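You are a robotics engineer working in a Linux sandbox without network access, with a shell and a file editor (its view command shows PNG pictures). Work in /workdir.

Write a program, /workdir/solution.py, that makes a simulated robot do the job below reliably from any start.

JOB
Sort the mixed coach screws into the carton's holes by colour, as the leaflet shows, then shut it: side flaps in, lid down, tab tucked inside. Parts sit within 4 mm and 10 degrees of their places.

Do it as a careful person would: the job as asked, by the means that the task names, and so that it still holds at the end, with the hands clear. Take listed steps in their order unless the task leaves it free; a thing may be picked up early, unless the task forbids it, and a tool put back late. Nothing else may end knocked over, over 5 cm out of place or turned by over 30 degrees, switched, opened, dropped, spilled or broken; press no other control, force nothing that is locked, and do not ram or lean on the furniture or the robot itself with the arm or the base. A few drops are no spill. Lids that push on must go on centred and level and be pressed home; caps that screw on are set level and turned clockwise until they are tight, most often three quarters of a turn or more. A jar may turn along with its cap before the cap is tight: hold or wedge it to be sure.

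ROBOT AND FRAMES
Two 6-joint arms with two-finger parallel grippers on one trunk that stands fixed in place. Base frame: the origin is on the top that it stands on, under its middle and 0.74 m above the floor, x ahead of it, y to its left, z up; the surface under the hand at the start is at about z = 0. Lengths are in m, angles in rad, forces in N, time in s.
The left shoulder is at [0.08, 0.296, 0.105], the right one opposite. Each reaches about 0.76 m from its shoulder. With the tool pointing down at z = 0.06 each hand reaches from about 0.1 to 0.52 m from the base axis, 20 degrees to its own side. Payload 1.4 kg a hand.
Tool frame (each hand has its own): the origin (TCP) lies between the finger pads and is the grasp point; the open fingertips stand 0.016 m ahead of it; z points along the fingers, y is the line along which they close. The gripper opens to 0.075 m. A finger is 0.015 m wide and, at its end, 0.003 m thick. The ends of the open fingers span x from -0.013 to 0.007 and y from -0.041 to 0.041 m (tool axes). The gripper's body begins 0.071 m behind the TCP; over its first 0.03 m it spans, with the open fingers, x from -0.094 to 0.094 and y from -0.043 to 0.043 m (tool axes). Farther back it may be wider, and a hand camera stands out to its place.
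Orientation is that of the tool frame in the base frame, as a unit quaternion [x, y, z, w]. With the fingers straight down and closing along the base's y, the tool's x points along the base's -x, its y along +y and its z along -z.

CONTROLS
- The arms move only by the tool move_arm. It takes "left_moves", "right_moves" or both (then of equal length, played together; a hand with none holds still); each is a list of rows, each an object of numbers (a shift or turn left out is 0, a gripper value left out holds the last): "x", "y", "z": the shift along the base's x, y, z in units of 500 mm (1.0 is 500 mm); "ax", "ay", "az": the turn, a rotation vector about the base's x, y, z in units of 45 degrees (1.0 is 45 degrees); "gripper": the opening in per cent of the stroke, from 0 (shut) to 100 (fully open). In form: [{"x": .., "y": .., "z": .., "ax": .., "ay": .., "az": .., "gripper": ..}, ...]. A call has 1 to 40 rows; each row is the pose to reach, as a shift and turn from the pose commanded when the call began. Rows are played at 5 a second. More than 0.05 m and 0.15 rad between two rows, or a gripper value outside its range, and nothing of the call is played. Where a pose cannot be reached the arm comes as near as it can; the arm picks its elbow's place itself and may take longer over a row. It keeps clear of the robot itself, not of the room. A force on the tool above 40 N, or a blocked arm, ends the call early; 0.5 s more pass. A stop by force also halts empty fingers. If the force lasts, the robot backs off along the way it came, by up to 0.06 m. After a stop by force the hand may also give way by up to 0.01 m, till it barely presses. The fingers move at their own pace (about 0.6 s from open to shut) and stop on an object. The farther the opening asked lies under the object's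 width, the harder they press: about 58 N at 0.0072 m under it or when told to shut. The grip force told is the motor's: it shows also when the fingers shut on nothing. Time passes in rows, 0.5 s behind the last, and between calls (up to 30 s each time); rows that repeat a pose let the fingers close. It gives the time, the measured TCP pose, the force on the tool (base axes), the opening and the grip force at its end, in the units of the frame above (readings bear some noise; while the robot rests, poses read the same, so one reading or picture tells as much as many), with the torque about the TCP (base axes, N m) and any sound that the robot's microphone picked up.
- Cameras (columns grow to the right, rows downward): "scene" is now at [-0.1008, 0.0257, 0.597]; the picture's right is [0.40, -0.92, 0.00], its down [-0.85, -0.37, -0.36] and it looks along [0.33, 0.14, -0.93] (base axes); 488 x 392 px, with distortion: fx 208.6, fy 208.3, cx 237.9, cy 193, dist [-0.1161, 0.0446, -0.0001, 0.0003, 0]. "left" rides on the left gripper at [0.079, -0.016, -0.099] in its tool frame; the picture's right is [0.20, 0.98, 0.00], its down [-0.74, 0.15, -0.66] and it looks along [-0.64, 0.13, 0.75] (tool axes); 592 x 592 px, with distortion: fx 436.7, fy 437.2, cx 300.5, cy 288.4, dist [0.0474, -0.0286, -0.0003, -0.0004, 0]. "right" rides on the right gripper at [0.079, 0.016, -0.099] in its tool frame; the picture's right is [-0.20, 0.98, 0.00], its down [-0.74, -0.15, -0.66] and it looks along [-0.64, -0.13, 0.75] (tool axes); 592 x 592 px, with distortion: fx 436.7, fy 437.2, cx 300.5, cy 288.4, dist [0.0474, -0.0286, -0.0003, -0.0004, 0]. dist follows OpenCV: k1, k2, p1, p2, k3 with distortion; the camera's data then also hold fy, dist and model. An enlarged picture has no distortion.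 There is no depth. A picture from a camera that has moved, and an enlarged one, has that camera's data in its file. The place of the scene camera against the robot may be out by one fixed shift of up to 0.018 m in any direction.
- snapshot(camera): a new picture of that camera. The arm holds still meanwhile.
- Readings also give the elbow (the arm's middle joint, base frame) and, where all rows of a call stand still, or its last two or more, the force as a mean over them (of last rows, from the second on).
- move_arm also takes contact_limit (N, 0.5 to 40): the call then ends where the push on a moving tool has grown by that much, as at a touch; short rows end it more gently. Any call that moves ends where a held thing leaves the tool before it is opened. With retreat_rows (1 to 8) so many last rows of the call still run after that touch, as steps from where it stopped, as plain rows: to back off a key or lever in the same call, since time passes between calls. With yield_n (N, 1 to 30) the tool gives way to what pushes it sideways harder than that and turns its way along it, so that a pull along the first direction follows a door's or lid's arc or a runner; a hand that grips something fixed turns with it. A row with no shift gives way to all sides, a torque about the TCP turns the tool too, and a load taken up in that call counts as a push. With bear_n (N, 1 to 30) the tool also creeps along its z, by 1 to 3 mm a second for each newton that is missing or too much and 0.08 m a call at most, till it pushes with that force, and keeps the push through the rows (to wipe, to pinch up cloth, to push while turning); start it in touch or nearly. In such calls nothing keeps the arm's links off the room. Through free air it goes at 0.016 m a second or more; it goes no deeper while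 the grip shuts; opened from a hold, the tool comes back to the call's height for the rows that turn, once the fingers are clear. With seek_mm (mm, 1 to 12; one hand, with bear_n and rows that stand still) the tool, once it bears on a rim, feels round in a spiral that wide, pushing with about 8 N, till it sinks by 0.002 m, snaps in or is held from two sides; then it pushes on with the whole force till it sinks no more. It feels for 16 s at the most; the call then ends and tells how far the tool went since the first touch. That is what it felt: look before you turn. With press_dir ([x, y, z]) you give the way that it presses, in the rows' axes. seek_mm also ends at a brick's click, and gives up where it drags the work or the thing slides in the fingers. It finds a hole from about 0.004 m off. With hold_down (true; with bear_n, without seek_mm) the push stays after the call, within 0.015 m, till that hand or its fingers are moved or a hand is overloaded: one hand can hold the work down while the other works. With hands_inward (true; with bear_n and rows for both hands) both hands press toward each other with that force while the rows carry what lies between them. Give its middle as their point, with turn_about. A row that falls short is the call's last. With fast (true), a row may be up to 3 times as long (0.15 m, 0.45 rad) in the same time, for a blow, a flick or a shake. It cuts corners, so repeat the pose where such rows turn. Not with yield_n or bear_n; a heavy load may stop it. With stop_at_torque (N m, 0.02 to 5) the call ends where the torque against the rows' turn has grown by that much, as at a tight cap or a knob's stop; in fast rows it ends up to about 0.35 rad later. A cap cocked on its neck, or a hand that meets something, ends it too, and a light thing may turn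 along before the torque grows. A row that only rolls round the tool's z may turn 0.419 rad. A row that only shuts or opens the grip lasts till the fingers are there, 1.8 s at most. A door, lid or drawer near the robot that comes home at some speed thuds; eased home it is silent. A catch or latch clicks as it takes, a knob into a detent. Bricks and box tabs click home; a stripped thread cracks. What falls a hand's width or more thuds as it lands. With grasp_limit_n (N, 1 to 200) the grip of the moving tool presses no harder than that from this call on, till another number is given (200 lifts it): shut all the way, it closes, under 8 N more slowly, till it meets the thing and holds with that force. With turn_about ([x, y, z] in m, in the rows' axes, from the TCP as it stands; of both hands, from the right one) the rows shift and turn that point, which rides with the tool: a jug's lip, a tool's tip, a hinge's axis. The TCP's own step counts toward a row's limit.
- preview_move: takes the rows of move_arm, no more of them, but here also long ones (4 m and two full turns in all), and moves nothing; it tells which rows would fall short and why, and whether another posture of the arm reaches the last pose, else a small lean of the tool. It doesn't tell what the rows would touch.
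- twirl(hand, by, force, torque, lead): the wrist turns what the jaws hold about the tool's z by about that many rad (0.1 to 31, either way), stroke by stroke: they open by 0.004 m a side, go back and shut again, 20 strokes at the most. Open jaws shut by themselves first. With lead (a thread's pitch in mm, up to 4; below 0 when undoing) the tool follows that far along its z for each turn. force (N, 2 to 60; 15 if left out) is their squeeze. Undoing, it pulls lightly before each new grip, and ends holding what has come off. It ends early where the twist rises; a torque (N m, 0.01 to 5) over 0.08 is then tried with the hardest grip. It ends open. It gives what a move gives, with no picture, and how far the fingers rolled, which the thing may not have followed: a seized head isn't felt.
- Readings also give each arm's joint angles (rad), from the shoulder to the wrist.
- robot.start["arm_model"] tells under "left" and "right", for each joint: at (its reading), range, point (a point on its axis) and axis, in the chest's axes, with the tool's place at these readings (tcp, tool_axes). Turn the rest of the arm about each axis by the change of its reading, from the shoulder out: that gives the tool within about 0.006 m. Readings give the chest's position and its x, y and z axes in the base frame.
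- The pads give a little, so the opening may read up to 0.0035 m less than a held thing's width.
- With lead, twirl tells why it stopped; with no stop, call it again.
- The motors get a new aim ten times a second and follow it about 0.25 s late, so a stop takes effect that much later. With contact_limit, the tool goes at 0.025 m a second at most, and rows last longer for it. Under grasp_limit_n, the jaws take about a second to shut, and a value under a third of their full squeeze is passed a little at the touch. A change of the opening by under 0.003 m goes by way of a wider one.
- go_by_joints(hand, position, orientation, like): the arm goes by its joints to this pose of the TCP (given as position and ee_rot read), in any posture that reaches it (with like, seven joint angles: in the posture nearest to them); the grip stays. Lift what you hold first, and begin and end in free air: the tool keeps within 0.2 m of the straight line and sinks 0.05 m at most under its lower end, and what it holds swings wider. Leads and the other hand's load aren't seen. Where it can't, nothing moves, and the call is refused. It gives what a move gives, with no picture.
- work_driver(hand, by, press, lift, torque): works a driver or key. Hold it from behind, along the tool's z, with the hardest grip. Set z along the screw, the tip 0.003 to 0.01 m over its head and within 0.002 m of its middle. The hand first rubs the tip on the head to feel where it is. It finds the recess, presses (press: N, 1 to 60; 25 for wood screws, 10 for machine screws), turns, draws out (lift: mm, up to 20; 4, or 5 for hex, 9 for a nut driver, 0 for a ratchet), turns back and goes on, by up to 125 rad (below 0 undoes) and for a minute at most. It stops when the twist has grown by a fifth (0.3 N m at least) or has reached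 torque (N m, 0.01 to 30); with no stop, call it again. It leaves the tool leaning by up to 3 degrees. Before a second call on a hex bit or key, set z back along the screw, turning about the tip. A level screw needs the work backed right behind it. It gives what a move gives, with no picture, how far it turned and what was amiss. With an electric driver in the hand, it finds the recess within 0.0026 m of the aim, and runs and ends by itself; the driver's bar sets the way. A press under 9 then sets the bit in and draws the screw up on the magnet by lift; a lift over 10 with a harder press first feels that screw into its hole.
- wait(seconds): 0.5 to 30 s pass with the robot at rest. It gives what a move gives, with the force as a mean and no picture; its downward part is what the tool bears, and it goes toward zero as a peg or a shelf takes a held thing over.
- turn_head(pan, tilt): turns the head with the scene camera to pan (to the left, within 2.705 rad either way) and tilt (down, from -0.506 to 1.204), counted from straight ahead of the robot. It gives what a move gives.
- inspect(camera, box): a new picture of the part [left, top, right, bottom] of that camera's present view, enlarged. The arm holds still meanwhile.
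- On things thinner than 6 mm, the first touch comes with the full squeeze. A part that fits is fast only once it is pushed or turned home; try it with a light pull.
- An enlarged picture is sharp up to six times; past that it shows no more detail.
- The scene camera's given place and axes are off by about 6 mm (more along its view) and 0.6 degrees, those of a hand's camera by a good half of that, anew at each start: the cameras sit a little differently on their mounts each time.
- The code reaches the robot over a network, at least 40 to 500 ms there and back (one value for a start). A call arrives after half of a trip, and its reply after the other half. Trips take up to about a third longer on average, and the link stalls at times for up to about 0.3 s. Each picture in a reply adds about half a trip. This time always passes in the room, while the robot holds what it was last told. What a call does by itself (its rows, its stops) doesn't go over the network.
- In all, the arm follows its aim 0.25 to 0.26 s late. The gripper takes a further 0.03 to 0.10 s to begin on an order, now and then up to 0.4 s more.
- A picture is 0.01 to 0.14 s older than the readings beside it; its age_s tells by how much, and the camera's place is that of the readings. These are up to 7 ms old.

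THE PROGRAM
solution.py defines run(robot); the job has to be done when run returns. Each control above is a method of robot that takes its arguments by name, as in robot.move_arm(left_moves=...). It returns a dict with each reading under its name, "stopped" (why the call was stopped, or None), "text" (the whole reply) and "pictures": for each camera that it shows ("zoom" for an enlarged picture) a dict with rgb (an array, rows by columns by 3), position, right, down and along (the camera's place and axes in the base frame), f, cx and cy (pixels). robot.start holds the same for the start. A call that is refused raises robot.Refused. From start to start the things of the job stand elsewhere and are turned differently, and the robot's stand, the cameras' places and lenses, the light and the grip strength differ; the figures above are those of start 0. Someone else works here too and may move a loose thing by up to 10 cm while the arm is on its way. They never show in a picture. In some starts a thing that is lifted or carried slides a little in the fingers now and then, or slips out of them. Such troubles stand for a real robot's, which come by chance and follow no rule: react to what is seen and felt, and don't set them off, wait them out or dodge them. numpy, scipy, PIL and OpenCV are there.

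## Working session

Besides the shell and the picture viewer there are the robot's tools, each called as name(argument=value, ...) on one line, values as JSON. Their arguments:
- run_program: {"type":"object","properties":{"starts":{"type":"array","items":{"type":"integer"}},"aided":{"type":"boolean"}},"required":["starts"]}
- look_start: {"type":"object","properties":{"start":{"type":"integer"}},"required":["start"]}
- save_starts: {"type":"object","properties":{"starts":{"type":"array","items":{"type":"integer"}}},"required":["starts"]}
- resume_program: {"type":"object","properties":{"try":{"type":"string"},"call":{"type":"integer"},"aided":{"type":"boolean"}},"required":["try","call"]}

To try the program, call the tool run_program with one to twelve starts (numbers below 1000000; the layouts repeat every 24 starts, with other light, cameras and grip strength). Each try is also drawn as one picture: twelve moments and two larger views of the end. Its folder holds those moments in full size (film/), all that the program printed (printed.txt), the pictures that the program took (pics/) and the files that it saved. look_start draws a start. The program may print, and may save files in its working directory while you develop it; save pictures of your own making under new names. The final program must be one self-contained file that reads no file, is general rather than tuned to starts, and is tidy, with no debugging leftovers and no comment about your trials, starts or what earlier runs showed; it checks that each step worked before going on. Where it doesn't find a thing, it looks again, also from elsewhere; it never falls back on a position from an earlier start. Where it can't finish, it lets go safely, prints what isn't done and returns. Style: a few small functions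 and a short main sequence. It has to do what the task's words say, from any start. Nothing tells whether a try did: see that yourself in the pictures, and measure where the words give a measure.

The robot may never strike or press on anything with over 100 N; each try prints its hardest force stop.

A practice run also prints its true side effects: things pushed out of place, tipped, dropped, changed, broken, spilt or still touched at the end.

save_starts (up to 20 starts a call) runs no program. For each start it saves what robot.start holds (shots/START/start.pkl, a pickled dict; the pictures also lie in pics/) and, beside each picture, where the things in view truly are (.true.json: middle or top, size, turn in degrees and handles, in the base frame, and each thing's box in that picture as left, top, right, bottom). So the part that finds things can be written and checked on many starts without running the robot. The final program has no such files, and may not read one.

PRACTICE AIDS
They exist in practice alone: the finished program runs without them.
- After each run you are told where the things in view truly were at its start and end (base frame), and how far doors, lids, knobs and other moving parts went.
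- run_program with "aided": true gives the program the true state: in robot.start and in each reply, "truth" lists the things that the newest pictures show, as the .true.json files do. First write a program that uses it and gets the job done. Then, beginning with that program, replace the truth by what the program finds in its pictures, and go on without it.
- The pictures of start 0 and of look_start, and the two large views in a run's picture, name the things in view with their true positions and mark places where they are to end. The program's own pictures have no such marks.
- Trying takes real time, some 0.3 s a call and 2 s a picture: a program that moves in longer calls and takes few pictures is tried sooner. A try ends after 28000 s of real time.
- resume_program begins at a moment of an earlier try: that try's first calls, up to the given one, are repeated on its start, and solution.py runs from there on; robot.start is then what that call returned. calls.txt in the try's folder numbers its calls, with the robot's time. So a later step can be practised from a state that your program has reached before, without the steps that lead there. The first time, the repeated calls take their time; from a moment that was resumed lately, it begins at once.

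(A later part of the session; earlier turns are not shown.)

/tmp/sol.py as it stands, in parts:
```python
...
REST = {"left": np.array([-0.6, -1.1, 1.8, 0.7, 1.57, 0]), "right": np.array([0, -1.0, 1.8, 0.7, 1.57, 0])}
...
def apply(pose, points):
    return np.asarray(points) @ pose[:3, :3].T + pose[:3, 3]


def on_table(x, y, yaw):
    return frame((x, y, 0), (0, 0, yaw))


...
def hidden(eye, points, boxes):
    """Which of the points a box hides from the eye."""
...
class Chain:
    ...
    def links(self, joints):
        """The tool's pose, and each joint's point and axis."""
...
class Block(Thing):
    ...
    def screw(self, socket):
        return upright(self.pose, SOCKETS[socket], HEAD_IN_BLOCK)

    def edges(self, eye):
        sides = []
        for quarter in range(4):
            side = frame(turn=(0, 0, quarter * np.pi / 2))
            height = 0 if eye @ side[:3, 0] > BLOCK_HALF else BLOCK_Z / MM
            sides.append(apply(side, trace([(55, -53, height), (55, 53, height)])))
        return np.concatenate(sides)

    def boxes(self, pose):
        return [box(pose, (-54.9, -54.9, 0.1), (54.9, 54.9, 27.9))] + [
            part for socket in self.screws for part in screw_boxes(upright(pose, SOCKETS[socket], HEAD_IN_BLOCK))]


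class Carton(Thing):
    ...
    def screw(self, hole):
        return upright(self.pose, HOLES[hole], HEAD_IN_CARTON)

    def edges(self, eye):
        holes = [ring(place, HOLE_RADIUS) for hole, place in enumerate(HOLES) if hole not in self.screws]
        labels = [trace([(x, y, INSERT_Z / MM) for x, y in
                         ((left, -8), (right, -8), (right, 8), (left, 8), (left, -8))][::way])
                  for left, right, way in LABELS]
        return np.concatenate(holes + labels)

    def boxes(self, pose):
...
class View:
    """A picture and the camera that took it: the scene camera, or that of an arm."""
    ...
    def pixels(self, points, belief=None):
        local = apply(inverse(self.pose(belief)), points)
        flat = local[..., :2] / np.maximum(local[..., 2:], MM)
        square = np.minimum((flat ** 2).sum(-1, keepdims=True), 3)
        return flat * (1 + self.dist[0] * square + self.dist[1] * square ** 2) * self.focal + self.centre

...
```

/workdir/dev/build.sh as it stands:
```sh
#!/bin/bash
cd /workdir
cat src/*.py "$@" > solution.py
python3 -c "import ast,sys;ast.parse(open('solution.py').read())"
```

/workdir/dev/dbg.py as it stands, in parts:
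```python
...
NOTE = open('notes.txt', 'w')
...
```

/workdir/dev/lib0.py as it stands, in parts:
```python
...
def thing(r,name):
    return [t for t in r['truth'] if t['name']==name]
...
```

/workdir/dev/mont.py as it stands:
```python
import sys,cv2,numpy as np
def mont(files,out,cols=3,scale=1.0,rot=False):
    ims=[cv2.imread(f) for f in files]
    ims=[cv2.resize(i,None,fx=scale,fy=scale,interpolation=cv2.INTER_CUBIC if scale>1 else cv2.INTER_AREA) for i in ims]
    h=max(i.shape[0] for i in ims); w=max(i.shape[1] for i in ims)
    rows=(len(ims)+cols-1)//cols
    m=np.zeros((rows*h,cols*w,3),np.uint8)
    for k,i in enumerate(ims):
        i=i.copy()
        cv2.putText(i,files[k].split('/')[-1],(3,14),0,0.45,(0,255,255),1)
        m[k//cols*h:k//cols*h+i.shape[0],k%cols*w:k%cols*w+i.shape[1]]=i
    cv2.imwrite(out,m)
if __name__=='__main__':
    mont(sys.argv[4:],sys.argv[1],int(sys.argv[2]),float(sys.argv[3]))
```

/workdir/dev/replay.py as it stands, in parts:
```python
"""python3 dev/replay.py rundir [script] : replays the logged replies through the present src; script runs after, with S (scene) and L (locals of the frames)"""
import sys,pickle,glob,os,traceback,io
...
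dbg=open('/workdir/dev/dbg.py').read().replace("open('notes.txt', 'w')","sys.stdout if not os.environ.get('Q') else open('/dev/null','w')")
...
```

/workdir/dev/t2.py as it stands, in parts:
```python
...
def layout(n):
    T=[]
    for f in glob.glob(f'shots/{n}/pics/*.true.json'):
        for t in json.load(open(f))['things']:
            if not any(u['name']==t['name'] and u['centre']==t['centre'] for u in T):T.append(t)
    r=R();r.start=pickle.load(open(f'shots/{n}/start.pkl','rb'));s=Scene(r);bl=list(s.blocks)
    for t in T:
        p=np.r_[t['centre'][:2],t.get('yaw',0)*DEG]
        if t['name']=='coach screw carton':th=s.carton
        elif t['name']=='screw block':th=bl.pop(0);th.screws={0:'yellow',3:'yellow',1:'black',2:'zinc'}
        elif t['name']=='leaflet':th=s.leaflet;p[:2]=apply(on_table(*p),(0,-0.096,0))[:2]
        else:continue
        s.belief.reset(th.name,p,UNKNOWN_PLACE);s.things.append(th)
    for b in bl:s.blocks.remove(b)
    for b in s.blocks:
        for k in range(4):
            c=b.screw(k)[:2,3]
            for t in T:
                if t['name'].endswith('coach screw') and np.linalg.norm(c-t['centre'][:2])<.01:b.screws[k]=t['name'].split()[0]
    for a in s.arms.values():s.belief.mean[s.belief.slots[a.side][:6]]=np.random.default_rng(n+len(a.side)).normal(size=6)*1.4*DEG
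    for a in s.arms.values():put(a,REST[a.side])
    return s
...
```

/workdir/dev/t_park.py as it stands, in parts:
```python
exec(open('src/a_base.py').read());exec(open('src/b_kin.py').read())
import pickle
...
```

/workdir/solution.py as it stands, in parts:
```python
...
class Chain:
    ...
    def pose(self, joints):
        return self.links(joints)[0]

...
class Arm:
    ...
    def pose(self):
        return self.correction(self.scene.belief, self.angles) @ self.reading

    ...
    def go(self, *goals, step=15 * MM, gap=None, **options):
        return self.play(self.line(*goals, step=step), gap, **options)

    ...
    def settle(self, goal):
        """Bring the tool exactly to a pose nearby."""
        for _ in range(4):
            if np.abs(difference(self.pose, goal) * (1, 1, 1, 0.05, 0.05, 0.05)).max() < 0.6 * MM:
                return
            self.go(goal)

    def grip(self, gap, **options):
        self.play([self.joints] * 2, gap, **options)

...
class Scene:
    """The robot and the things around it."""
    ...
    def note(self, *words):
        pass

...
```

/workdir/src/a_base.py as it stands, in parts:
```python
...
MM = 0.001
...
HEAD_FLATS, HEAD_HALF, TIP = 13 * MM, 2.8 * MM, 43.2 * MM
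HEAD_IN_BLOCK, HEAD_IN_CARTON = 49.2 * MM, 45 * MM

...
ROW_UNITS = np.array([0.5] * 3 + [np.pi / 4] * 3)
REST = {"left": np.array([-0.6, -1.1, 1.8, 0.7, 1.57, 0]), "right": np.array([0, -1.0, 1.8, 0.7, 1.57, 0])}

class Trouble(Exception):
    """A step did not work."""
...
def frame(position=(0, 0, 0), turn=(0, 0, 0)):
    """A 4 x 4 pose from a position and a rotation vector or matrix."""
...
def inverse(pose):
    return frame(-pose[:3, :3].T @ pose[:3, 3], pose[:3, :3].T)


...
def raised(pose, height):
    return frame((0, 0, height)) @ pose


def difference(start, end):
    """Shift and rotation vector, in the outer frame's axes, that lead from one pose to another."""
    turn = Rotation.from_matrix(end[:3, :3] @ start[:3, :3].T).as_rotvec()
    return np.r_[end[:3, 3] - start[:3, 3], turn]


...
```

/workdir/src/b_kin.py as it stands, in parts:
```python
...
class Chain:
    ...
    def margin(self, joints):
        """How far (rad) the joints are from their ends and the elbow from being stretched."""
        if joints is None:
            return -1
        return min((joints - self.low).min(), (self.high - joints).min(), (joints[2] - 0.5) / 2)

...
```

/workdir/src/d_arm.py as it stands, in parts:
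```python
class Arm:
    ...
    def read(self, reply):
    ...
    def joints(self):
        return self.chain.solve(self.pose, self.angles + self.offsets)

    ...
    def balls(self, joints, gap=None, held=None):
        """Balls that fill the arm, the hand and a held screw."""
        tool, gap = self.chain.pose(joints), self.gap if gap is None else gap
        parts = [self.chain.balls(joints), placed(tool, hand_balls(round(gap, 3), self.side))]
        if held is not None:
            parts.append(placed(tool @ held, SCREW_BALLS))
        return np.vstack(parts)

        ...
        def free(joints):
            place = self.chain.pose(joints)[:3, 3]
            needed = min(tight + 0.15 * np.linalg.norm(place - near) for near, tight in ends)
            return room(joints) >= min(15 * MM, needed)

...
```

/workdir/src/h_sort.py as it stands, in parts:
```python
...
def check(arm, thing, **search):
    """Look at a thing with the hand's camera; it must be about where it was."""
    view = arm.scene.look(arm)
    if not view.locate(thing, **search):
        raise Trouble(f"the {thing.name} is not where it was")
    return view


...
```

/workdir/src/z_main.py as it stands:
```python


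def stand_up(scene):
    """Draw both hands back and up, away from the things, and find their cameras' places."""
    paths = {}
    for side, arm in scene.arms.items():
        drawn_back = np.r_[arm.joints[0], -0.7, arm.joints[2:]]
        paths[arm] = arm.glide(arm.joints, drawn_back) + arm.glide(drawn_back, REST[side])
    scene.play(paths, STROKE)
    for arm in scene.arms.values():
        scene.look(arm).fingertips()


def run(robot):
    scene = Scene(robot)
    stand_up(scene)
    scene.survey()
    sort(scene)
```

View /workdir/dev/v.png

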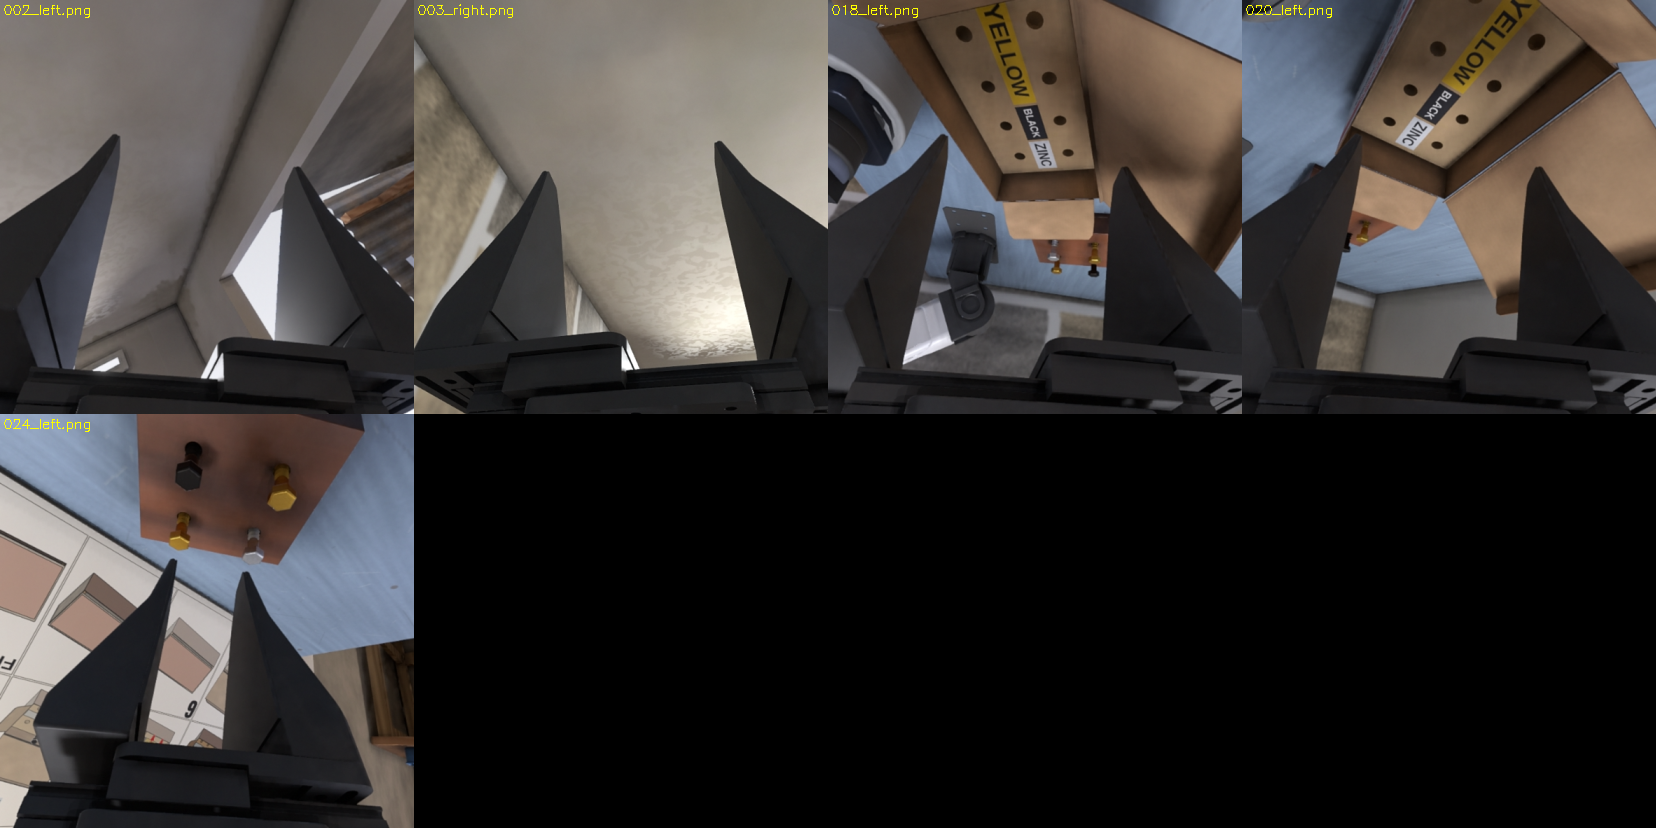

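```bash
cd /workdir; python3 - <<'EOF'
s=open('dev/t2.py').read()
s=s.replace("    for b in s.blocks:\n","    for b in s.blocks:\n        b.screws={}\n")
s=s.replace("    for a in s.arms.values():s.belief","""    for b in s.blocks:
        rest=['black','yellow','zinc','yellow']
        for c in b.screws.values():rest.remove(c)
        for k in range(4):
            if k not in b.screws:b.screws[k]=rest.pop()
    for a in s.arms.values():s.belief""",1)
open('dev/t2.py','w').write(s)
EOF
python3 dev/t2.py 4 9 16 17 18 23; dev/build.sh dev/dbg.py
```

```text
4 2 17s l0:22 0.9  | l1:22 0.9  | r2:22 1.0  | r3:22 1.0  | r4:22 1.0  | l5:22 0.9  | l6:22 0.9  | r7:22 0.9 
9 2 16s l0:22 0.9  | l1:22 0.9  | r3:22 1.0  | r2:22 0.9  | r5:22 1.0  | l4:22 0.9  | l6:22 0.9  | r7:22 0.9 
16 2 17s l0:22 0.9  | l1:15 0.9  | r2:22 0.9  | r3:22 0.9  | r4:22 0.9  | l5:22 0.6  | l6:22 0.9  | r7:22 0.9 
17 2 21s l0:22 0.9  | l1:22 0.6  | r2:22 0.8 25/25 | r3:22 0.8 -25/0 | r4:22 0.8 25/25 | l5:15 0.7  | l6:22 0.9  | r7:22 0.8 -25/0
18 2 23s l1:22 0.9  | l0:22 0.9  | r2:22 0.9 25/0 | r3:22 0.7  | r4:22 0.9 25/0 | l5:22 0.6  | l6:22 1.0  | r7:22 0.8 310/0
23 2 21s l0:22 0.9  | l1:15 1.0  | r2:22 1.0 0/25 | r3:8 1.0  | r4:22 1.0 0/25 | l5:8 1.0  | l6:22 0.9  | r7:22 0.9 0/25
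```

run_program(starts=[1], aided=true)

```text
start 1: the program ran to its end; ended at 71 s after 34 calls; force stops 0; side effects: sc yellow is still touched; picture: runs/013_start1/film.png
truly, at the start (base frame, m): coach screw carton middle [0.131, 0.016, 0.028], turned -71.0 degrees; yellow coach screw middle [0.171, 0.312, 0.029], turned -53.0 degrees; yellow coach screw middle [0.241, 0.303, 0.029], turned -53.0 degrees; yellow coach screw middle [0.189, -0.247, 0.029], turned -78.0 degrees; yellow coach screw middle [0.227, -0.188, 0.029], turned -78.0 degrees; black coach screw middle [0.202, 0.272, 0.029], turned -53.0 degrees; black coach screw middle [0.238, -0.237, 0.029], turned -78.0 degrees; zinc coach screw middle [0.211, 0.342, 0.029], turned -53.0 degrees; zinc coach screw middle [0.178, -0.199, 0.029], turned -78.0 degrees; leaflet middle [0.428, 0.382, 0.133], turned -88.0 degrees; screw block middle [0.206, 0.307, 0.014], turned -53.0 degrees; screw block middle [0.208, -0.218, 0.014], turned -78.0 degrees; coach screw carton tab middle [0.222, 0.047, 0.132], turned to 36.0 degrees (shut 5.0, open 100.0); coach screw carton lid middle [0.199, 0.039, 0.092], turned to 128.0 degrees (shut 0.0, open 200.0); left coach screw carton flap middle [0.102, 0.097, 0.069], turned to 132.0 degrees (shut 0.0, open 200.0); right coach screw carton flap middle [0.159, -0.067, 0.068], turned to 138.0 degrees (shut 0.0, open 200.0)
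truly, at the end (base frame, m): coach screw carton middle [0.131, 0.016, 0.028], turned -71.0 degrees; yellow coach screw middle [0.172, 0.312, 0.072], turned -52.0 degrees; yellow coach screw middle [0.242, 0.303, 0.029], turned -53.0 degrees; yellow coach screw middle [0.189, -0.247, 0.029], turned -78.0 degrees; yellow coach screw middle [0.227, -0.188, 0.029], turned -78.0 degrees; black coach screw middle [0.202, 0.272, 0.029], turned -53.0 degrees; black coach screw middle [0.238, -0.237, 0.029], turned -78.0 degrees; zinc coach screw middle [0.212, 0.342, 0.029], turned -53.0 degrees; zinc coach screw middle [0.178, -0.199, 0.029], turned -78.0 degrees; screw block middle [0.207, 0.307, 0.014], turned -53.0 degrees; left coach screw carton flap middle [0.102, 0.097, 0.069], turned to 132.0 degrees (shut 0.0, open 200.0); leaflet middle [0.428, 0.382, 0.133], turned -88.0 degrees; coach screw carton tab middle [0.222, 0.047, 0.132], turned to 36.0 degrees (shut 5.0, open 100.0); coach screw carton lid middle [0.199, 0.039, 0.092], turned to 128.0 degrees (shut 0.0, open 200.0); right coach screw carton flap middle [0.159, -0.067, 0.068], turned to 138.0 degrees (shut 0.0, open 200.0); screw block middle [0.208, -0.218, 0.014], turned -78.0 degrees
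truly, parts that move: coach screw carton tab turns from 5 (shut) to 100 (open) degrees: 36 at the start, 36 to 36 on the way, 36 at the end; coach screw carton lid turns from 0 (shut) to 200 (open) degrees: 128 at the start, 128 to 128 on the way, 128 at the end; left coach screw carton flap turns from 0 (shut) to 200 (open) degrees: 132 at the start, 132 to 132 on the way, 132 at the end; right coach screw carton flap turns from 0 (shut) to 200 (open) degrees: 138 at the start, 138 to 138 on the way, 138 at the end
[0]
           ~~~~~~~~~~^^^^^^^^
  File "solution.py", line 202, in links
    for point, axis, angle in zip(self.points, self.axes, joints - self.zero):
                                                          ~~~~~~~^~~~~~~~~~~
TypeError: unsupported operand type(s) for -: 'NoneType' and 'float'
```

```bash
cd /workdir; tail -n +10 $(ls -d runs/* | tail -1)/notes.txt | cut -c1-220
```

```text
#15 t26 locate right carton 195 1 1.01 prior err [6.93 4.25] 0.3
#19 t39 locate left carton 201 0.971 2.32 prior err [4.07 5.47] 0.1
#21 t42 locate left carton 187 0.974 2.35 prior err [1.66 1.67] 0.2
#21 t42 plan yellow left 22 second block 0 0 2.46
#24 t52 locate left second block 86 1 2.73 prior err [ 5.01 -2.03] 0.5
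#27 t62 locate left second block 90 1 1.74 prior err [-6.7  -1.07] 1.3
#33 t69 gripped 0.012 [-2.98  0.    6.6 ]
Traceback (most recent call last):
  File "solution.py", line 1008, in run
    try: _run(rec)
         ~~~~^^^^^
  File "solution.py", line 965, in run
    sort(scene)
    ~~~~^^^^^^^
  File "solution.py", line 945, in sort
    place(arm, hole, pick(arm, block, socket, lean))
    ~~~~~^^^^^^^^^^^^^^^^^^^^^^^^^^^^^^^^^^^^^^^^^^^
  File "solution.py", line 913, in place
    arm.travel(viewpoint(arm, carton, *heading_of(grip_pose())))
                                                  ~~~~~~~~~^^
  File "solution.py", line 908, in grip_pose
    score, tool = best_grip(arm, carton.screw(hole), arm.held, scene.obstacles(arm), RELEASE_GAP)
                                                               ~~~~~~~~~~~~~~~^^^^^
  File "solution.py", line 721, in obstacles
    return SURROUNDINGS + self.boxes(without), other.balls(REST[other.side] if resting else other.joints)
                                               ~~~~~~~~~~~^^^^^^^^^^^^^^^^^^^^^^^^^^^^^^^^^^^^^^^^^^^^^^^
  File "solution.py", line 335, in balls
    tool, gap = self.chain.pose(joints), self.gap if gap is None else gap
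                ~~~~~~~~~~~~~~~^^^^^^^^
  File "solution.py", line 210, in pose
    return self.links(joints)[0]
           ~~~~~~~~~~^^^^^^^^
  File "solution.py", line 202, in links
    for point, axis, angle in zip(self.points, self.axes, joints - self.zero):
                                                          ~~~~~~~^~~~~~~~~~~
TypeError: unsupported operand type(s) for -: 'NoneType' and 'float'
real 98 s cpu 23
```

```bash
cd /workdir; cat > /tmp/p.py <<'EOF'
exec(open('dev/t2.py').read().split("if __name__")[0])
s=layout(1);a=s.arms['left'];c=a.chain
def sv(q):
    p,P,A=c.links(q);J=np.c_[np.cross(A,p[:3,3]-P),0.2*A];return np.linalg.svd(J)[1][-1]
eyes=[np.array(pickle.load(open(f'shots/{n}/start.pkl','rb'))['pictures']['scene']['position']) for n in range(24)]
G=np.array([(x,y,.04) for x in np.arange(.1,.33,.02) for y in np.arange(.1,.52,.02)])
def hid(q):
    B=a.balls(q,0.075);h=0
    for e in eyes[::3]:
        d=G-e;d/=np.linalg.norm(d,axis=1)[:,None];v=B[:,:3]-e;t=d@v.T
        h+=((v**2).sum(1)-t**2<B[:,3]**2).any(1).mean()
    return h/8
res=[]
for q1 in(-0.3,-0.6,-0.9):
 for q2 in(-0.6,-0.8,-1.0,-1.2):
  for q3 in(1.8,2.1,2.4,2.7):
   for q4 in(0,0.4,0.8):
    q=np.array([q1,q2,q3,q4,1.57,0]);p,P,A=c.links(q)
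    r=(P[3]-P[0])[:2]@[np.cos(q1),-np.sin(q1)]
    if sv(q)>0.025 and r>0:res.append((round(hid(q),3),q[:4],round(sv(q),3),round(r,3),p[:3,3]))
for r in sorted(res,key=lambda r:r[0])[:12]:print(r)
for q in REST.values():print(sv(q),hid(q))
EOF
python3 /tmp/p.py
```

```text
(np.float64(0.056), array([-0.3, -0.8,  1.8,  0. ]), np.float64(0.033), np.float64(0.004), array([0.28 , 0.368, 0.564]))
(np.float64(0.056), array([-0.3, -0.8,  1.8,  0.4]), np.float64(0.037), np.float64(0.004), array([0.298, 0.373, 0.469]))
(np.float64(0.056), array([-0.3, -0.8,  1.8,  0.8]), np.float64(0.037), np.float64(0.004), array([0.278, 0.367, 0.374]))
(np.float64(0.07), array([-0.3, -0.8,  2.1,  0. ]), np.float64(0.056), np.float64(0.051), array([0.341, 0.387, 0.434]))
(np.float64(0.07), array([-0.3, -0.8,  2.1,  0.4]), np.float64(0.057), np.float64(0.051), array([0.331, 0.384, 0.338]))
(np.float64(0.074), array([-0.3, -0.6,  1.8,  0. ]), np.float64(0.064), np.float64(0.077), array([0.363, 0.394, 0.513]))
(np.float64(0.074), array([-0.3, -0.6,  1.8,  0.4]), np.float64(0.066), np.float64(0.077), array([0.362, 0.393, 0.416]))
(np.float64(0.074), array([-0.3, -0.6,  1.8,  0.8]), np.float64(0.065), np.float64(0.077), array([0.325, 0.382, 0.327]))
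(np.float64(0.088), array([-0.3, -0.6,  2.1,  0. ]), np.float64(0.077), np.float64(0.111), array([0.398, 0.404, 0.373]))
(np.float64(0.088), array([-0.3, -0.6,  2.1,  0.4]), np.float64(0.077), np.float64(0.111), array([0.37 , 0.396, 0.281]))
(np.float64(0.088), array([-0.6, -0.8,  1.8,  0. ]), np.float64(0.033), np.float64(0.004), array([0.25 , 0.43 , 0.564]))
(np.float64(0.088), array([-0.6, -0.8,  1.8,  0.4]), np.float64(0.037), np.float64(0.004), array([0.265, 0.44 , 0.469]))
0.016926028702176365 0.05753968253968254
0.002980907162368388 0.05307539682539681
```

```bash
cd /workdir; python3 - <<'EOF'
s=open('src/a_base.py').read()
s=s.replace('np.array([-0.6, -1.1, 1.8, 0.7, 1.57, 0]), "right": np.array([0, -1.0, 1.8, 0.7, 1.57, 0])','np.array([-0.3, -0.8, 1.95, 0.5, 1.57, 0]), "right": np.array([0, -0.8, 1.95, 0.5, 1.57, 0])')
open('src/a_base.py','w').write(s)
s=open('src/b_kin.py').read()
s=s.replace('''        """How far (rad) the joints are from their ends and the elbow from being stretched."""
        if joints is None:
            return -1
        return min((joints - self.low).min(), (self.high - joints).min(), (joints[2] - 0.5) / 2)''','''        """How far (rad) the joints are from their ends, and the arm from a singular posture."""
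        _, points, axes = self.links(joints)
        wrist_out = (points[4] - points[0]) @ np.cross(axes[1], (0, 0, 1))
        return min((joints - self.low).min(), (self.high - joints).min(), (joints[2] - 0.5) / 2, 4 * wrist_out - 0.12)''')
open('src/b_kin.py','w').write(s)
s=open('src/z_main.py').read()
s=s.replace("arm.joints[0], -0.7,","arm.joints[0], -0.5,")
open('src/z_main.py','w').write(s)
EOF
dev/build.sh dev/dbg.py
```

```text
(no output)
```

run_program(starts=[1], aided=true)

```text
start 1: the program ran to its end; ended at 170 s after 89 calls; force stops 0; side effects: none; picture: runs/014_start1/film.png
truly, at the start (base frame, m): coach screw carton middle [0.131, 0.016, 0.028], turned -71.0 degrees; yellow coach screw middle [0.171, 0.312, 0.029], turned -53.0 degrees; yellow coach screw middle [0.241, 0.303, 0.029], turned -53.0 degrees; yellow coach screw middle [0.189, -0.247, 0.029], turned -78.0 degrees; yellow coach screw middle [0.227, -0.188, 0.029], turned -78.0 degrees; black coach screw middle [0.202, 0.272, 0.029], turned -53.0 degrees; black coach screw middle [0.238, -0.237, 0.029], turned -78.0 degrees; zinc coach screw middle [0.211, 0.342, 0.029], turned -53.0 degrees; zinc coach screw middle [0.178, -0.199, 0.029], turned -78.0 degrees; leaflet middle [0.428, 0.382, 0.133], turned -88.0 degrees; screw block middle [0.206, 0.307, 0.014], turned -53.0 degrees; screw block middle [0.208, -0.218, 0.014], turned -78.0 degrees; coach screw carton tab middle [0.222, 0.047, 0.132], turned to 36.0 degrees (shut 5.0, open 100.0); coach screw carton lid middle [0.199, 0.039, 0.092], turned to 128.0 degrees (shut 0.0, open 200.0); left coach screw carton flap middle [0.102, 0.097, 0.069], turned to 132.0 degrees (shut 0.0, open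 200.0); right coach screw carton flap middle [0.159, -0.067, 0.068], turned to 138.0 degrees (shut 0.0, open 200.0)
truly, at the end (base frame, m): coach screw carton middle [0.131, 0.016, 0.028], turned -71.0 degrees; yellow coach screw middle [0.134, 0.047, 0.033], turned -94.0 degrees; yellow coach screw middle [0.095, 0.058, 0.027], turned 169.0 degrees; yellow coach screw middle [0.189, -0.248, 0.029], turned -78.0 degrees; yellow coach screw middle [0.145, 0.04, 0.027], turned -10.0 degrees; black coach screw middle [0.201, 0.272, 0.029], turned -52.0 degrees; black coach screw middle [0.237, -0.237, 0.029], turned -78.0 degrees; zinc coach screw middle [0.211, 0.342, 0.029], turned -52.0 degrees; zinc coach screw middle [0.178, -0.199, 0.029], turned -78.0 degrees; screw block middle [0.208, -0.218, 0.014], turned -78.0 degrees; right coach screw carton flap middle [0.16, -0.066, 0.068], turned to 138.0 degrees (shut 0.0, open 200.0); coach screw carton lid middle [0.199, 0.04, 0.091], turned to 128.5 degrees (shut 0.0, open 200.0); coach screw carton tab middle [0.223, 0.048, 0.132], turned to 36.0 degrees (shut 5.0, open 100.0); leaflet middle [0.428, 0.382, 0.133], turned -88.0 degrees; left coach screw carton flap middle [0.103, 0.098, 0.069], turned to 132.0 degrees (shut 0.0, open 200.0); screw block middle [0.206, 0.307, 0.014], turned -52.0 degrees
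truly, parts that move: coach screw carton tab turns from 5 (shut) to 100 (open) degrees: 36 at the start, 36 to 36 on the way, 36 at the end; coach screw carton lid turns from 0 (shut) to 200 (open) degrees: 128 at the start, 128 to 128.5 on the way, 128.5 at the end; left coach screw carton flap turns from 0 (shut) to 200 (open) degrees: 132 at the start, 132 to 132 on the way, 132 at the end; right coach screw carton flap turns from 0 (shut) to 200 (open) degrees: 138 at the start, 138 to 138 on the way, 138 at the end
 lean))
                     ~~~~^^^^^^^^^^^^^^^^^^^^^^^^^^
  File "solution.py", line 885, in pick
    check(arm, block)
    ~~~~~^^^^^^^^^^^^
  File "solution.py", line 860, in check
    raise Trouble(f"the {thing.name} is not where it was")
<run_path>.Trouble: the first block is not where it was
```

```bash
cd /workdir; tail -n +10 $(ls -d runs/* | tail -1)/notes.txt | cut -c1-220
```

```text
#15 t25 locate right carton 192 1 1.02 prior err [7.12 4.72] 0.4
#19 t38 locate left carton 203 0.981 2.44 prior err [4.17 6.62] 0.1
#21 t41 locate left carton 186 0.974 2.34 prior err [2.09 2.39] 0.1
#21 t41 plan yellow left 22 second block 0 0 2.46
#24 t51 locate left second block 85 1 2.76 prior err [ 4.89 -2.29] 0.6
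#27 t61 locate left second block 94 1 1.01 prior err [-6.68 -1.19] 1.3
#29 t65 gripped 0.0121 [-1.57  0.    6.15]
#32 t72 locate left carton 145 0.986 2.93 prior err [-3.41 -7.16] 0.9
#35 t75 locate left carton 69 0.958 0.724 prior err [-3.96 -8.04] 0.9
#39 t79 over hole 0 y[-50  19  55] t1 y0
#40 t82 seated False [-0.8 -0.5  5.9] [ -1.44 -19.8   18.84] y[-38  14  49] t26 y4
#42 t84 plan yellow left 22 second block 3 1 2.46 y[-28  12  33] t86 y-24
#46 t94 locate left second block 88 1 1.8 prior err [-4.62 -3.48] 1.2
#48 t97 locate left second block 65 1 0 prior err [-4.84 -3.13] 1.2
#51 t102 gripped 0.0124 [-2.26  0.    6.07]
#55 t114 locate left carton 127 0.888 1.84 prior err [-3.77 -7.93] 0.9
#58 t117 locate left carton 167 0.928 0.769 prior err [-4.18 -8.55] 0.7
#61 t120 over hole 1 y[-28  12  33] t86 y-24 y[-49 -20  52] t3 y0
#62 t122 seated False [0.5 0.9 4.8] [-0.31  0.85  5.68] y[-28  13  33] t86 y-24 y[-50 -20  27] t3 y0
#64 t125 plan yellow right 22 first block 1 2 0.454 y[-28  13  33] t86 y-24 y[-51 -20  27] t3 y0
#69 t138 locate right first block 82 1 6.04 prior err [ 0.65 -8.36] 0.5
#71 t140 locate right first block 71 1 2.01 prior err [-7.57 -6.17] 1.1
#73 t145 gripped 0.012 [-1.85  0.    6.09]
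#76 t151 locate right carton 163 0.976 2.11 prior err [-2.   -6.31] 1.0
#79 t155 locate right carton 106 0.938 0.708 prior err [-0.98 -4.46] 1.0
#83 t159 over hole 2 y[-28  13  33] t86 y-24 y[-51 -20  27] t3 y0 y[-17  21  54] t0 y1
#84 t161 seated False [-0.9  1.3  0.9] [ 0.35 -0.08  4.62] y[-28  13  33] t86 y-23 y[-51 -20  27] t3 y0 y[-18  21  29] t1 y1
#86 t164 plan yellow right 22 first block 2 3 0.0981 y[-28  13  33] t86 y-23 y[-51 -20  27] t3 y0 y[-18  21  27] t0 y1
#89 t169 locate right first block 43 0.467 2.86 prior err [-6.63 -5.43] 1.0
Traceback (most recent call last):
  File "solution.py", line 1008, in run
    try: _run(rec)
         ~~~~^^^^^
  File "solution.py", line 965, in run
    sort(scene)
    ~~~~^^^^^^^
  File "solution.py", line 945, in sort
    place(arm, hole, pick(arm, block, socket, lean))
                     ~~~~^^^^^^^^^^^^^^^^^^^^^^^^^^
  File "solution.py", line 885, in pick
    check(arm, block)
    ~~~~~^^^^^^^^^^^^
  File "solution.py", line 860, in check
    raise Trouble(f"the {thing.name} is not where it was")
<run_path>.Trouble: the first block is not where it was
real 217 s cpu 41
```

```bash
cd /workdir; python3 - <<'EOF'
import pickle,numpy as np
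np.set_printoptions(precision=4,suppress=True,linewidth=170)
st,log=pickle.load(open('runs/014_start1/log.pkl','rb'))
for i in range(33,42):
    n,kw,r=log[i]
    if n=='move_arm':
        m=kw['left_moves'];print(i+1,len(m),np.array([m[-1][k] for k in 'xyz'])*500,r['left_position'],r['left_joint angles'],r['left_ft_force'])
print(log[39][2]['text'][:900])
EOF
python3 dev/mont.py dev/v.png 3 0.8 $(ls runs/014_start1/pics/*.png | grep -E "left|right" | sed -n '12p;15p;23p')
```

```text
34 3 [ -0.3724   1.2142 -30.6197] [0.1337, 0.0603, 0.0892] [1.269, -0.286, 0.0, 2.218, 0.824, 1.438, -0.51] [0.3, 0.6, 0.2]
36 1 [ 1.4476  0.2244 -2.946 ] [0.1351, 0.0597, 0.0868] [1.262, -0.283, 0.0, 2.227, 0.813, 1.433, -0.515] [-0.1, -0.2, 0.0]
37 1 [ 0.0458  0.8241 -0.5453] [0.136, 0.0615, 0.0847] [1.255, -0.283, 0.0, 2.234, 0.81, 1.428, -0.518] [-0.7, -0.5, 0.0]
38 1 [-0.8584 -0.9715  1.5554] [0.1348, 0.0612, 0.0851] [1.26, -0.283, 0.0, 2.232, 0.812, 1.429, -0.515] [-1.0, 1.4, -1.0]
39 1 [ 0.3452 -0.6752  1.1571] [0.1351, 0.0612, 0.0851] [1.265, -0.283, 0.0, 2.232, 0.812, 1.442, -0.51] [0.1, 0.5, 0.0]
40 8 [  0.2097  -1.1831 -28.8468] [0.1333, 0.0405, 0.0747] [1.267, -0.278, 0.0, 2.293, 0.656, 1.4, -0.499] [-0.8, -0.5, 5.9]
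41 2 [-0.0254 -0.0191  0.0314] [0.1334, 0.054, 0.0595] [1.269, -0.257, 0.0, 2.323, 0.672, 1.426, -0.499] [-0.1, -0.2, -0.8]
42 5 [-0.321   1.1025 64.9899] [0.134, 0.0576, 0.1219] [1.264, -0.286, 0.0, 2.091, 0.949, 1.428, -0.508] [0.3, -0.9, 0.7]
time: 81.6
left_position: [0.1333, 0.0405, 0.0747]
left_ee_rot: [0.761, 0.6, -0.163, 0.184]
left_ft_force: [-0.8, -0.5, 5.9]
left_ft_torque: [0.07, 0.03, 0.0]
left_finger_gap: 0.0121
left_finger_force: 29.5
left_joint angles: [1.267, -0.278, 0.0, 2.293, 0.656, 1.4, -0.499]
left_elbow: [0.0433, 0.3493, 0.3592]
right_position: [0.3223, -0.2957, 0.3847]
right_ee_rot: [-0.018, 0.729, 0.006, 0.685]
right_ft_force: [-0.5, 0.8, -0.4]
right_ft_torque: [0.01, 0.0, -0.03]
right_finger_gap: 0.075
right_finger_force: 0.1
right_joint angles: [-0.005, -0.813, 0.0, 1.95, 0.497, 1.529, -0.019]
right_elbow: [-0.1129, -0.2992, 0.2856]
left joints allow a turn about the tool's z of: [1.571, -2.793]
chest position: [0.0001, 0.0, 0.1048]
chest axes: [[1.0, 0.0, 0.0], [0.0, 1.0, 0.0], [0.0, 0.0, 1.0]]
head pan, tilt: [0.3, 1.051]
```

View /workdir/dev/v.png

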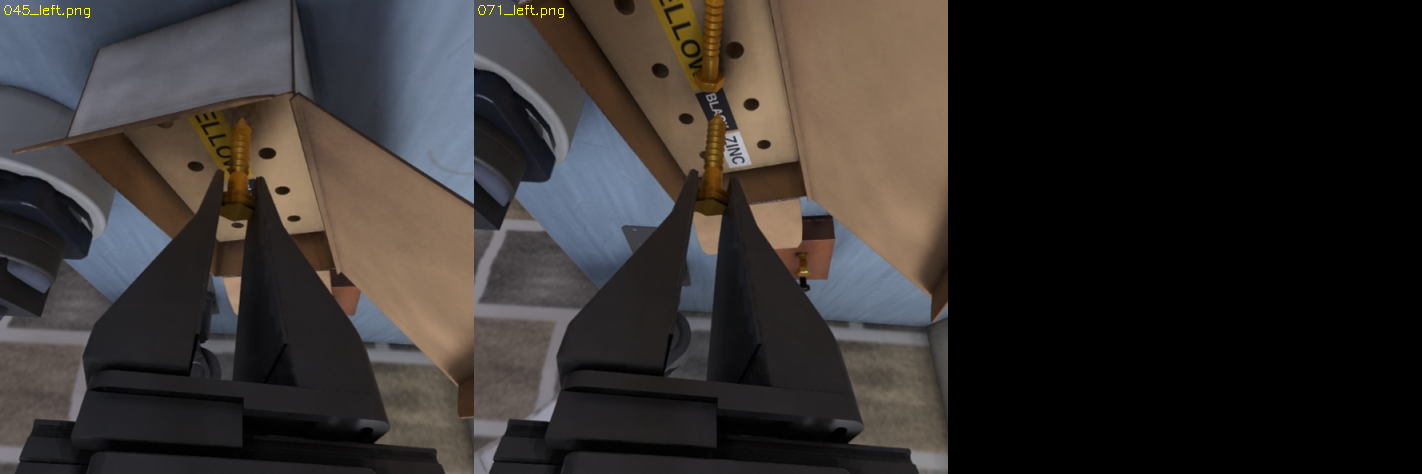

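```bash
cd /workdir; sed -n '33,42p' runs/014_start1/calls.txt | cut -c1-150; cat > dev/resume.py <<'EOF'


# ======== resume harness: the first N calls come from the log of the earlier try
class Switch(BaseException): pass
class Resumed:
    def __init__(s, robot, folder, n, experiment=None):
        s.real = robot; s.Refused = robot.Refused; s.start, s.old = pickle.load(open('/workdir/' + folder + '/log.pkl', 'rb'))
        s.old = s.old[:n]; s.i = 0; s.experiment = experiment; s.last = None
    def __getattr__(s, name):
        def call(**kw):
            if s.i < len(s.old) and s.old[s.i][0] != name:
                if name == 'move_arm': return s.last
                while s.i < len(s.old) and s.old[s.i][0] == 'move_arm':
                    s.last = s.old[s.i][2]; s.i += 1
                    for a in SCENE[0].arms.values(): a.read(s.last)
            if s.i < len(s.old):
                assert s.old[s.i][0] == name, ('diverged', s.i, name)
                s.i += 1
                if name == 'move_arm': s.last = s.old[s.i - 1][2]
                return s.old[s.i - 1][2]
            if s.experiment:
                e, s.experiment = s.experiment, None
                import sys
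                L = {}; f = sys._getframe(); fs = []
                while f: fs.append(f); f = f.f_back
                for f in fs[::-1]:
                    if f.f_code.co_filename.endswith('solution.py'): L.update(f.f_locals)
                NOTE.write('==== experiment\n')
                e(SCENE[0], L); raise Trouble('experiment over')
            return getattr(s.real, name)(**kw)
        return call
SCENE = []
_init = Scene.__init__
def _init2(s, r): SCENE.append(s); _init(s, r)
Scene.__init__ = _init2
_run2 = run
def run(robot): _run2(Resumed(robot, *RESUME))
EOF
sed -i 's/HEAD_IN_CARTON = 49.2 \* MM, 45 \* MM/HEAD_IN_CARTON = 49.2 * MM, 47.2 * MM/' src/a_base.py
cat > dev/x1.py <<'EOF'
def experiment(s, L):
    arm = s.arms['left']; carton = s.carton
    arm.grip(0, grasp_limit_n=200)
    seat = carton.pose @ L['seat']
    for dx, dy in [(0,0),(1.5,0),(-1.5,0),(0,1.5),(0,-1.5),(3,0),(-3,0),(0,3),(0,-3),(0,0)]:
        top = frame(carton.pose[:3,:3] @ [dx*MM, dy*MM, 0]) @ raised(seat, 29*MM)
        arm.go(top); arm.settle(top)
        s.note('truth', 'top', dx, dy, inverse(carton.pose)[:3,:3] @ difference(seat, arm.pose)[:3] / MM)
        for d in (7, 14):
            arm.go(raised(top, -d*MM), step=3*MM)
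            s.note('truth', '   ', d, inverse(carton.pose)[:3,:3] @ difference(seat, arm.pose)[:3] / MM, arm.force)
        arm.go(raised(top, 2*MM))
RESUME = ('runs/014_start1', 39, experiment)
EOF
dev/build.sh dev/dbg.py dev/resume.py dev/x1.py
```

```text
33 74.1 s move_arm
34 75.4 s move_arm
35 75.5 s snapshot
36 76.8 s move_arm
37 77.7 s move_arm
38 78.5 s move_arm
39 79.3 s move_arm
40 81.6 s move_arm
41 82.9 s move_arm
42 84.5 s move_arm
```

resume_program(try="runs/014_start1", call=39, aided=true)

```text
start 1: the program ran to its end; ended at 167 s after 64 calls; force stops 0; side effects: sc yellow is still touched; picture: runs/015_start1/film.png
truly, at the start (base frame, m): coach screw carton middle [0.131, 0.016, 0.028], turned -71.0 degrees; yellow coach screw middle [0.171, 0.312, 0.029], turned -53.0 degrees; yellow coach screw middle [0.241, 0.303, 0.029], turned -53.0 degrees; yellow coach screw middle [0.189, -0.247, 0.029], turned -78.0 degrees; yellow coach screw middle [0.227, -0.188, 0.029], turned -78.0 degrees; black coach screw middle [0.202, 0.272, 0.029], turned -53.0 degrees; black coach screw middle [0.238, -0.237, 0.029], turned -78.0 degrees; zinc coach screw middle [0.211, 0.342, 0.029], turned -53.0 degrees; zinc coach screw middle [0.178, -0.199, 0.029], turned -78.0 degrees; leaflet middle [0.428, 0.382, 0.133], turned -88.0 degrees; screw block middle [0.206, 0.307, 0.014], turned -53.0 degrees; screw block middle [0.208, -0.218, 0.014], turned -78.0 degrees; coach screw carton tab middle [0.222, 0.047, 0.132], turned to 36.0 degrees (shut 5.0, open 100.0); coach screw carton lid middle [0.199, 0.039, 0.092], turned to 128.0 degrees (shut 0.0, open 200.0); left coach screw carton flap middle [0.102, 0.097, 0.069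], turned to 132.0 degrees (shut 0.0, open 200.0); right coach screw carton flap middle [0.159, -0.067, 0.068], turned to 138.0 degrees (shut 0.0, open 200.0)
truly, at the end (base frame, m): coach screw carton middle [0.13, 0.015, 0.028], turned -71.0 degrees; yellow coach screw middle [0.241, 0.303, 0.029], turned -53.0 degrees; yellow coach screw middle [0.189, -0.247, 0.029], turned -78.0 degrees; yellow coach screw middle [0.227, -0.188, 0.029], turned -78.0 degrees; black coach screw middle [0.202, 0.272, 0.029], turned -53.0 degrees; black coach screw middle [0.238, -0.237, 0.029], turned -78.0 degrees; zinc coach screw middle [0.211, 0.342, 0.029], turned -53.0 degrees; zinc coach screw middle [0.178, -0.199, 0.029], turned -78.0 degrees; left coach screw carton flap middle [0.102, 0.096, 0.069], turned to 132.1 degrees (shut 0.0, open 200.0); coach screw carton lid middle [0.199, 0.039, 0.091], turned to 128.9 degrees (shut 0.0, open 200.0); right coach screw carton flap middle [0.159, -0.068, 0.068], turned to 138.1 degrees (shut 0.0, open 200.0); screw block middle [0.206, 0.307, 0.014], turned -53.0 degrees; screw block middle [0.208, -0.218, 0.014], turned -78.0 degrees; leaflet middle [0.428, 0.382, 0.133], turned -88.0 degrees
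truly, parts that move: coach screw carton tab turns from 5 (shut) to 100 (open) degrees: 36 at the start, 36 to 36 on the way, 36 at the end; coach screw carton lid turns from 0 (shut) to 200 (open) degrees: 128 at the start, 128 to 128.9 on the way, 128.9 at the end; left coach screw carton flap turns from 0 (shut) to 200 (open) degrees: 132 at the start, 132 to 132.1 on the way, 132.1 at the end; right coach screw carton flap turns from 0 (shut) to 200 (open) degrees: 138 at the start, 138 to 138.1 on the way, 138.1 at the end
 = self.robot.move_arm(**moves, **options)
  File "solution.py", line 976, in call
    r = getattr(s._r, name)(**kw)
  File "solution.py", line 1040, in call
    e(SCENE[0], L); raise Trouble('experiment over')
                    ^^^^^^^^^^^^^^^^^^^^^^^^^^^^^^^^
<run_path>.Trouble: experiment over
```

```bash
cd /workdir; sed -n '/====/,$p' $(ls -d runs/* | tail -1)/notes.txt | grep -v '^ ' | cut -c1-200
```

```text
==== experiment
#41 t104 truth top 0 0 [ 0.38 -0.27 28.88] y[-49  18  56] t1 y0
#42 t105 truth     7 [ 0.6   0.07 23.58] [ 0.  -1.3  0.8] y[-49  20  51] t1 y0
#43 t106 truth     14 [-0.33 -0.42 15.88] [-1.   0.5  0.6] y[-50  19  43] t1 y0
#49 t111 truth top 1.5 0 [ 1.17  0.32 28.35] y[-49  21  55] t1 y0
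#50 t113 truth     7 [ 1.78 -0.24 23.94] [0.2 0.7 0.4] y[-48  20  51] t1 y0
#51 t114 truth     14 [ 1.63 -0.23 15.66] [-0.2  0.8 -0.4] y[-50  19  43] t1 y0
#57 t119 truth top -1.5 0 [-2.12 -0.07 28.64] y[-55  20  56] t1 y0
#58 t121 truth     7 [-1.21 -0.5  22.85] [ 0.8 -1.  -0.9] y[-53  20  50] t0 y0
#59 t122 truth     14 [-0.43  0.55 15.75] [ 0.6  0.8 -0.6] y[-51  20  43] t1 y0
#65 t127 truth top 0 1.5 [-0.22  1.47 28.35] y[-50  21  56] t1 y0
#66 t128 truth     7 [ 0.77  1.83 23.36] [-0.1 -0.7  0.2] y[-49  22  51] t0 y0
#67 t130 truth     14 [-0.99  2.04 15.39] [ 0.1 -0.2 -0.5] y[-51  22  43] t0 y0
#72 t134 truth top 0 -1.5 [ 0.55 -1.18 29.24] y[-49  16  56] t0 y0
#73 t135 truth     7 [-0.27 -1.35 22.51] [0.7 0.9 0.8] y[-49  17  50] t0 y0
#74 t137 truth     14 [-0.24 -1.05 15.02] [-0.1 -0.6 -0.7] y[-50  19  42] t1 y0
#76 t138 truth top 3 0 [ 3.18 -0.66 29.59] y[-46  19  57] t0 y0
#77 t140 truth     7 [ 3.51  0.52 23.46] [-0.3 -0.7  0.2] y[-46  20  51] t0 y0
#78 t141 truth     14 [ 3.69  0.88 23.13] [0.3 0.3 7.6] y[-46  20  50] t0 y0
#84 t146 truth top -3 0 [-2.79 -0.17 28.65] y[-52  20  56] t0 y0
#85 t148 truth     7 [-3.45  0.07 23.11] [ 0.2 -0.1  0.2] y[-54  20  50] t1 y0
#86 t149 truth     14 [-2.46 -0.35 14.07] [ 0.3 -0.5 -0.4] y[-52  20  41] t0 y0
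#90 t152 truth top 0 3 [-0.53  2.95 28.59] y[-48  23  56] t0 y-1
#91 t154 truth     7 [-0.18  3.74 23.66] [-0.5 -1.2  1.4] y[-48  24  51] t0 y-1
#92 t155 truth     14 [ 0.15  2.75 22.62] [-0.2  1.2  8.8] y[-48  24  50] t0 y-1
#96 t158 truth top 0 -3 [ 0.3  -2.98 29.36] y[-47  17  56] t0 y-1
#97 t160 truth     7 [-0.79 -2.93 22.51] [-0.3  0.2  0.1] y[-49  19  50] t0 y-1
#98 t161 truth     14 [-0.74 -1.93 15.08] [ 0.1 -0.3  0.6] y[-50  19  42] t1 y-1
#100 t163 truth top 0 0 [-0.31 -0.15 29.59] y[-50  20  56] t0 y-1
#101 t164 truth     7 [-0.15 -0.03 24.24] [-0.3 -0.4 -0.1] y[-49  21  51] t0 y-1
#102 t165 truth     14 [-1.03 -0.51 15.85] [0.  0.3 0.1] y[-50  20  43] t0 y0
Traceback (most recent call last):
<run_path>.Trouble: experiment over
real 132 s cpu 25
```

```bash
cd /workdir
python3 - <<'EOF'
s=open('dev/replay.py').read()
s=s.replace("L={}\n",'''_fit=View.fit
def fit(v,thing,prior,*a,**k):
    out=_fit(v,thing,prior,*a,**k);n=len(v.scene.robot.log)
    if str(n) in os.environ.get('SHOW','').split(','):
        im=cv2.resize((v.rgb*(0.6+0.4*v.free[...,None])).astype(np.uint8)[...,::-1],None,fx=2,fy=2,interpolation=cv2.INTER_CUBIC)
        for b,col in((prior,(0,0,255)),(out[0],(0,255,0))):
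            pose=on_table(*b[thing.name]);eye=v.pose(b)[:3,3];P=apply(pose,thing.edges(apply(inverse(pose),eye))[:,0])
            P=P[~hidden(eye,P,thing.boxes(pose))]
            for p in v.pixels(P,b):cv2.circle(im,(int(p[0]*2+1),int(p[1]*2+1)),2,col,-1)
        cv2.imwrite('/tmp/show%d.png'%n,im)
    return out
View.fit=fit
L={}
''')
open('dev/replay.py','w').write(s)
EOF
Q=1 SHOW=69,71,89 python3 dev/replay.py runs/014_start1; python3 dev/mont.py dev/v.png 3 0.5 /tmp/show69.png /tmp/show71.png /tmp/show89.png
```

```text
ENDED Trouble('the first block is not where it was')[ WARN:0@0.023] global loadsave.cpp:275 findDecoder imread_('/tmp/show69.png'): can't open/read file: check file path/integrity
[ WARN:0@0.023] global loadsave.cpp:275 findDecoder imread_('/tmp/show71.png'): can't open/read file: check file path/integrity
[ WARN:0@0.023] global loadsave.cpp:275 findDecoder imread_('/tmp/show89.png'): can't open/read file: check file path/integrity
Traceback (most recent call last):
  File "/workdir/dev/mont.py", line 14, in <module>
    mont(sys.argv[4:],sys.argv[1],int(sys.argv[2]),float(sys.argv[3]))
    ~~~~^^^^^^^^^^^^^^^^^^^^^^^^^^^^^^^^^^^^^^^^^^^^^^^^^^^^^^^^^^^^^^
  File "/workdir/dev/mont.py", line 4, in mont
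    ims=[cv2.resize(i,None,fx=scale,fy=scale,interpolation=cv2.INTER_CUBIC if scale>1 else cv2.INTER_AREA) for i in ims]
         ~~~~~~~~~~^^^^^^^^^^^^^^^^^^^^^^^^^^^^^^^^^^^^^^^^^^^^^^^^^^^^^^^^^^^^^^^^^^^^^^^^^^^^^^^^^^^^^^^
cv2.error: OpenCV(4.12.0) /io/opencv/modules/imgproc/src/resize.cpp:4208: error: (-215:Assertion failed) !ssize.empty() in function 'resize'
```

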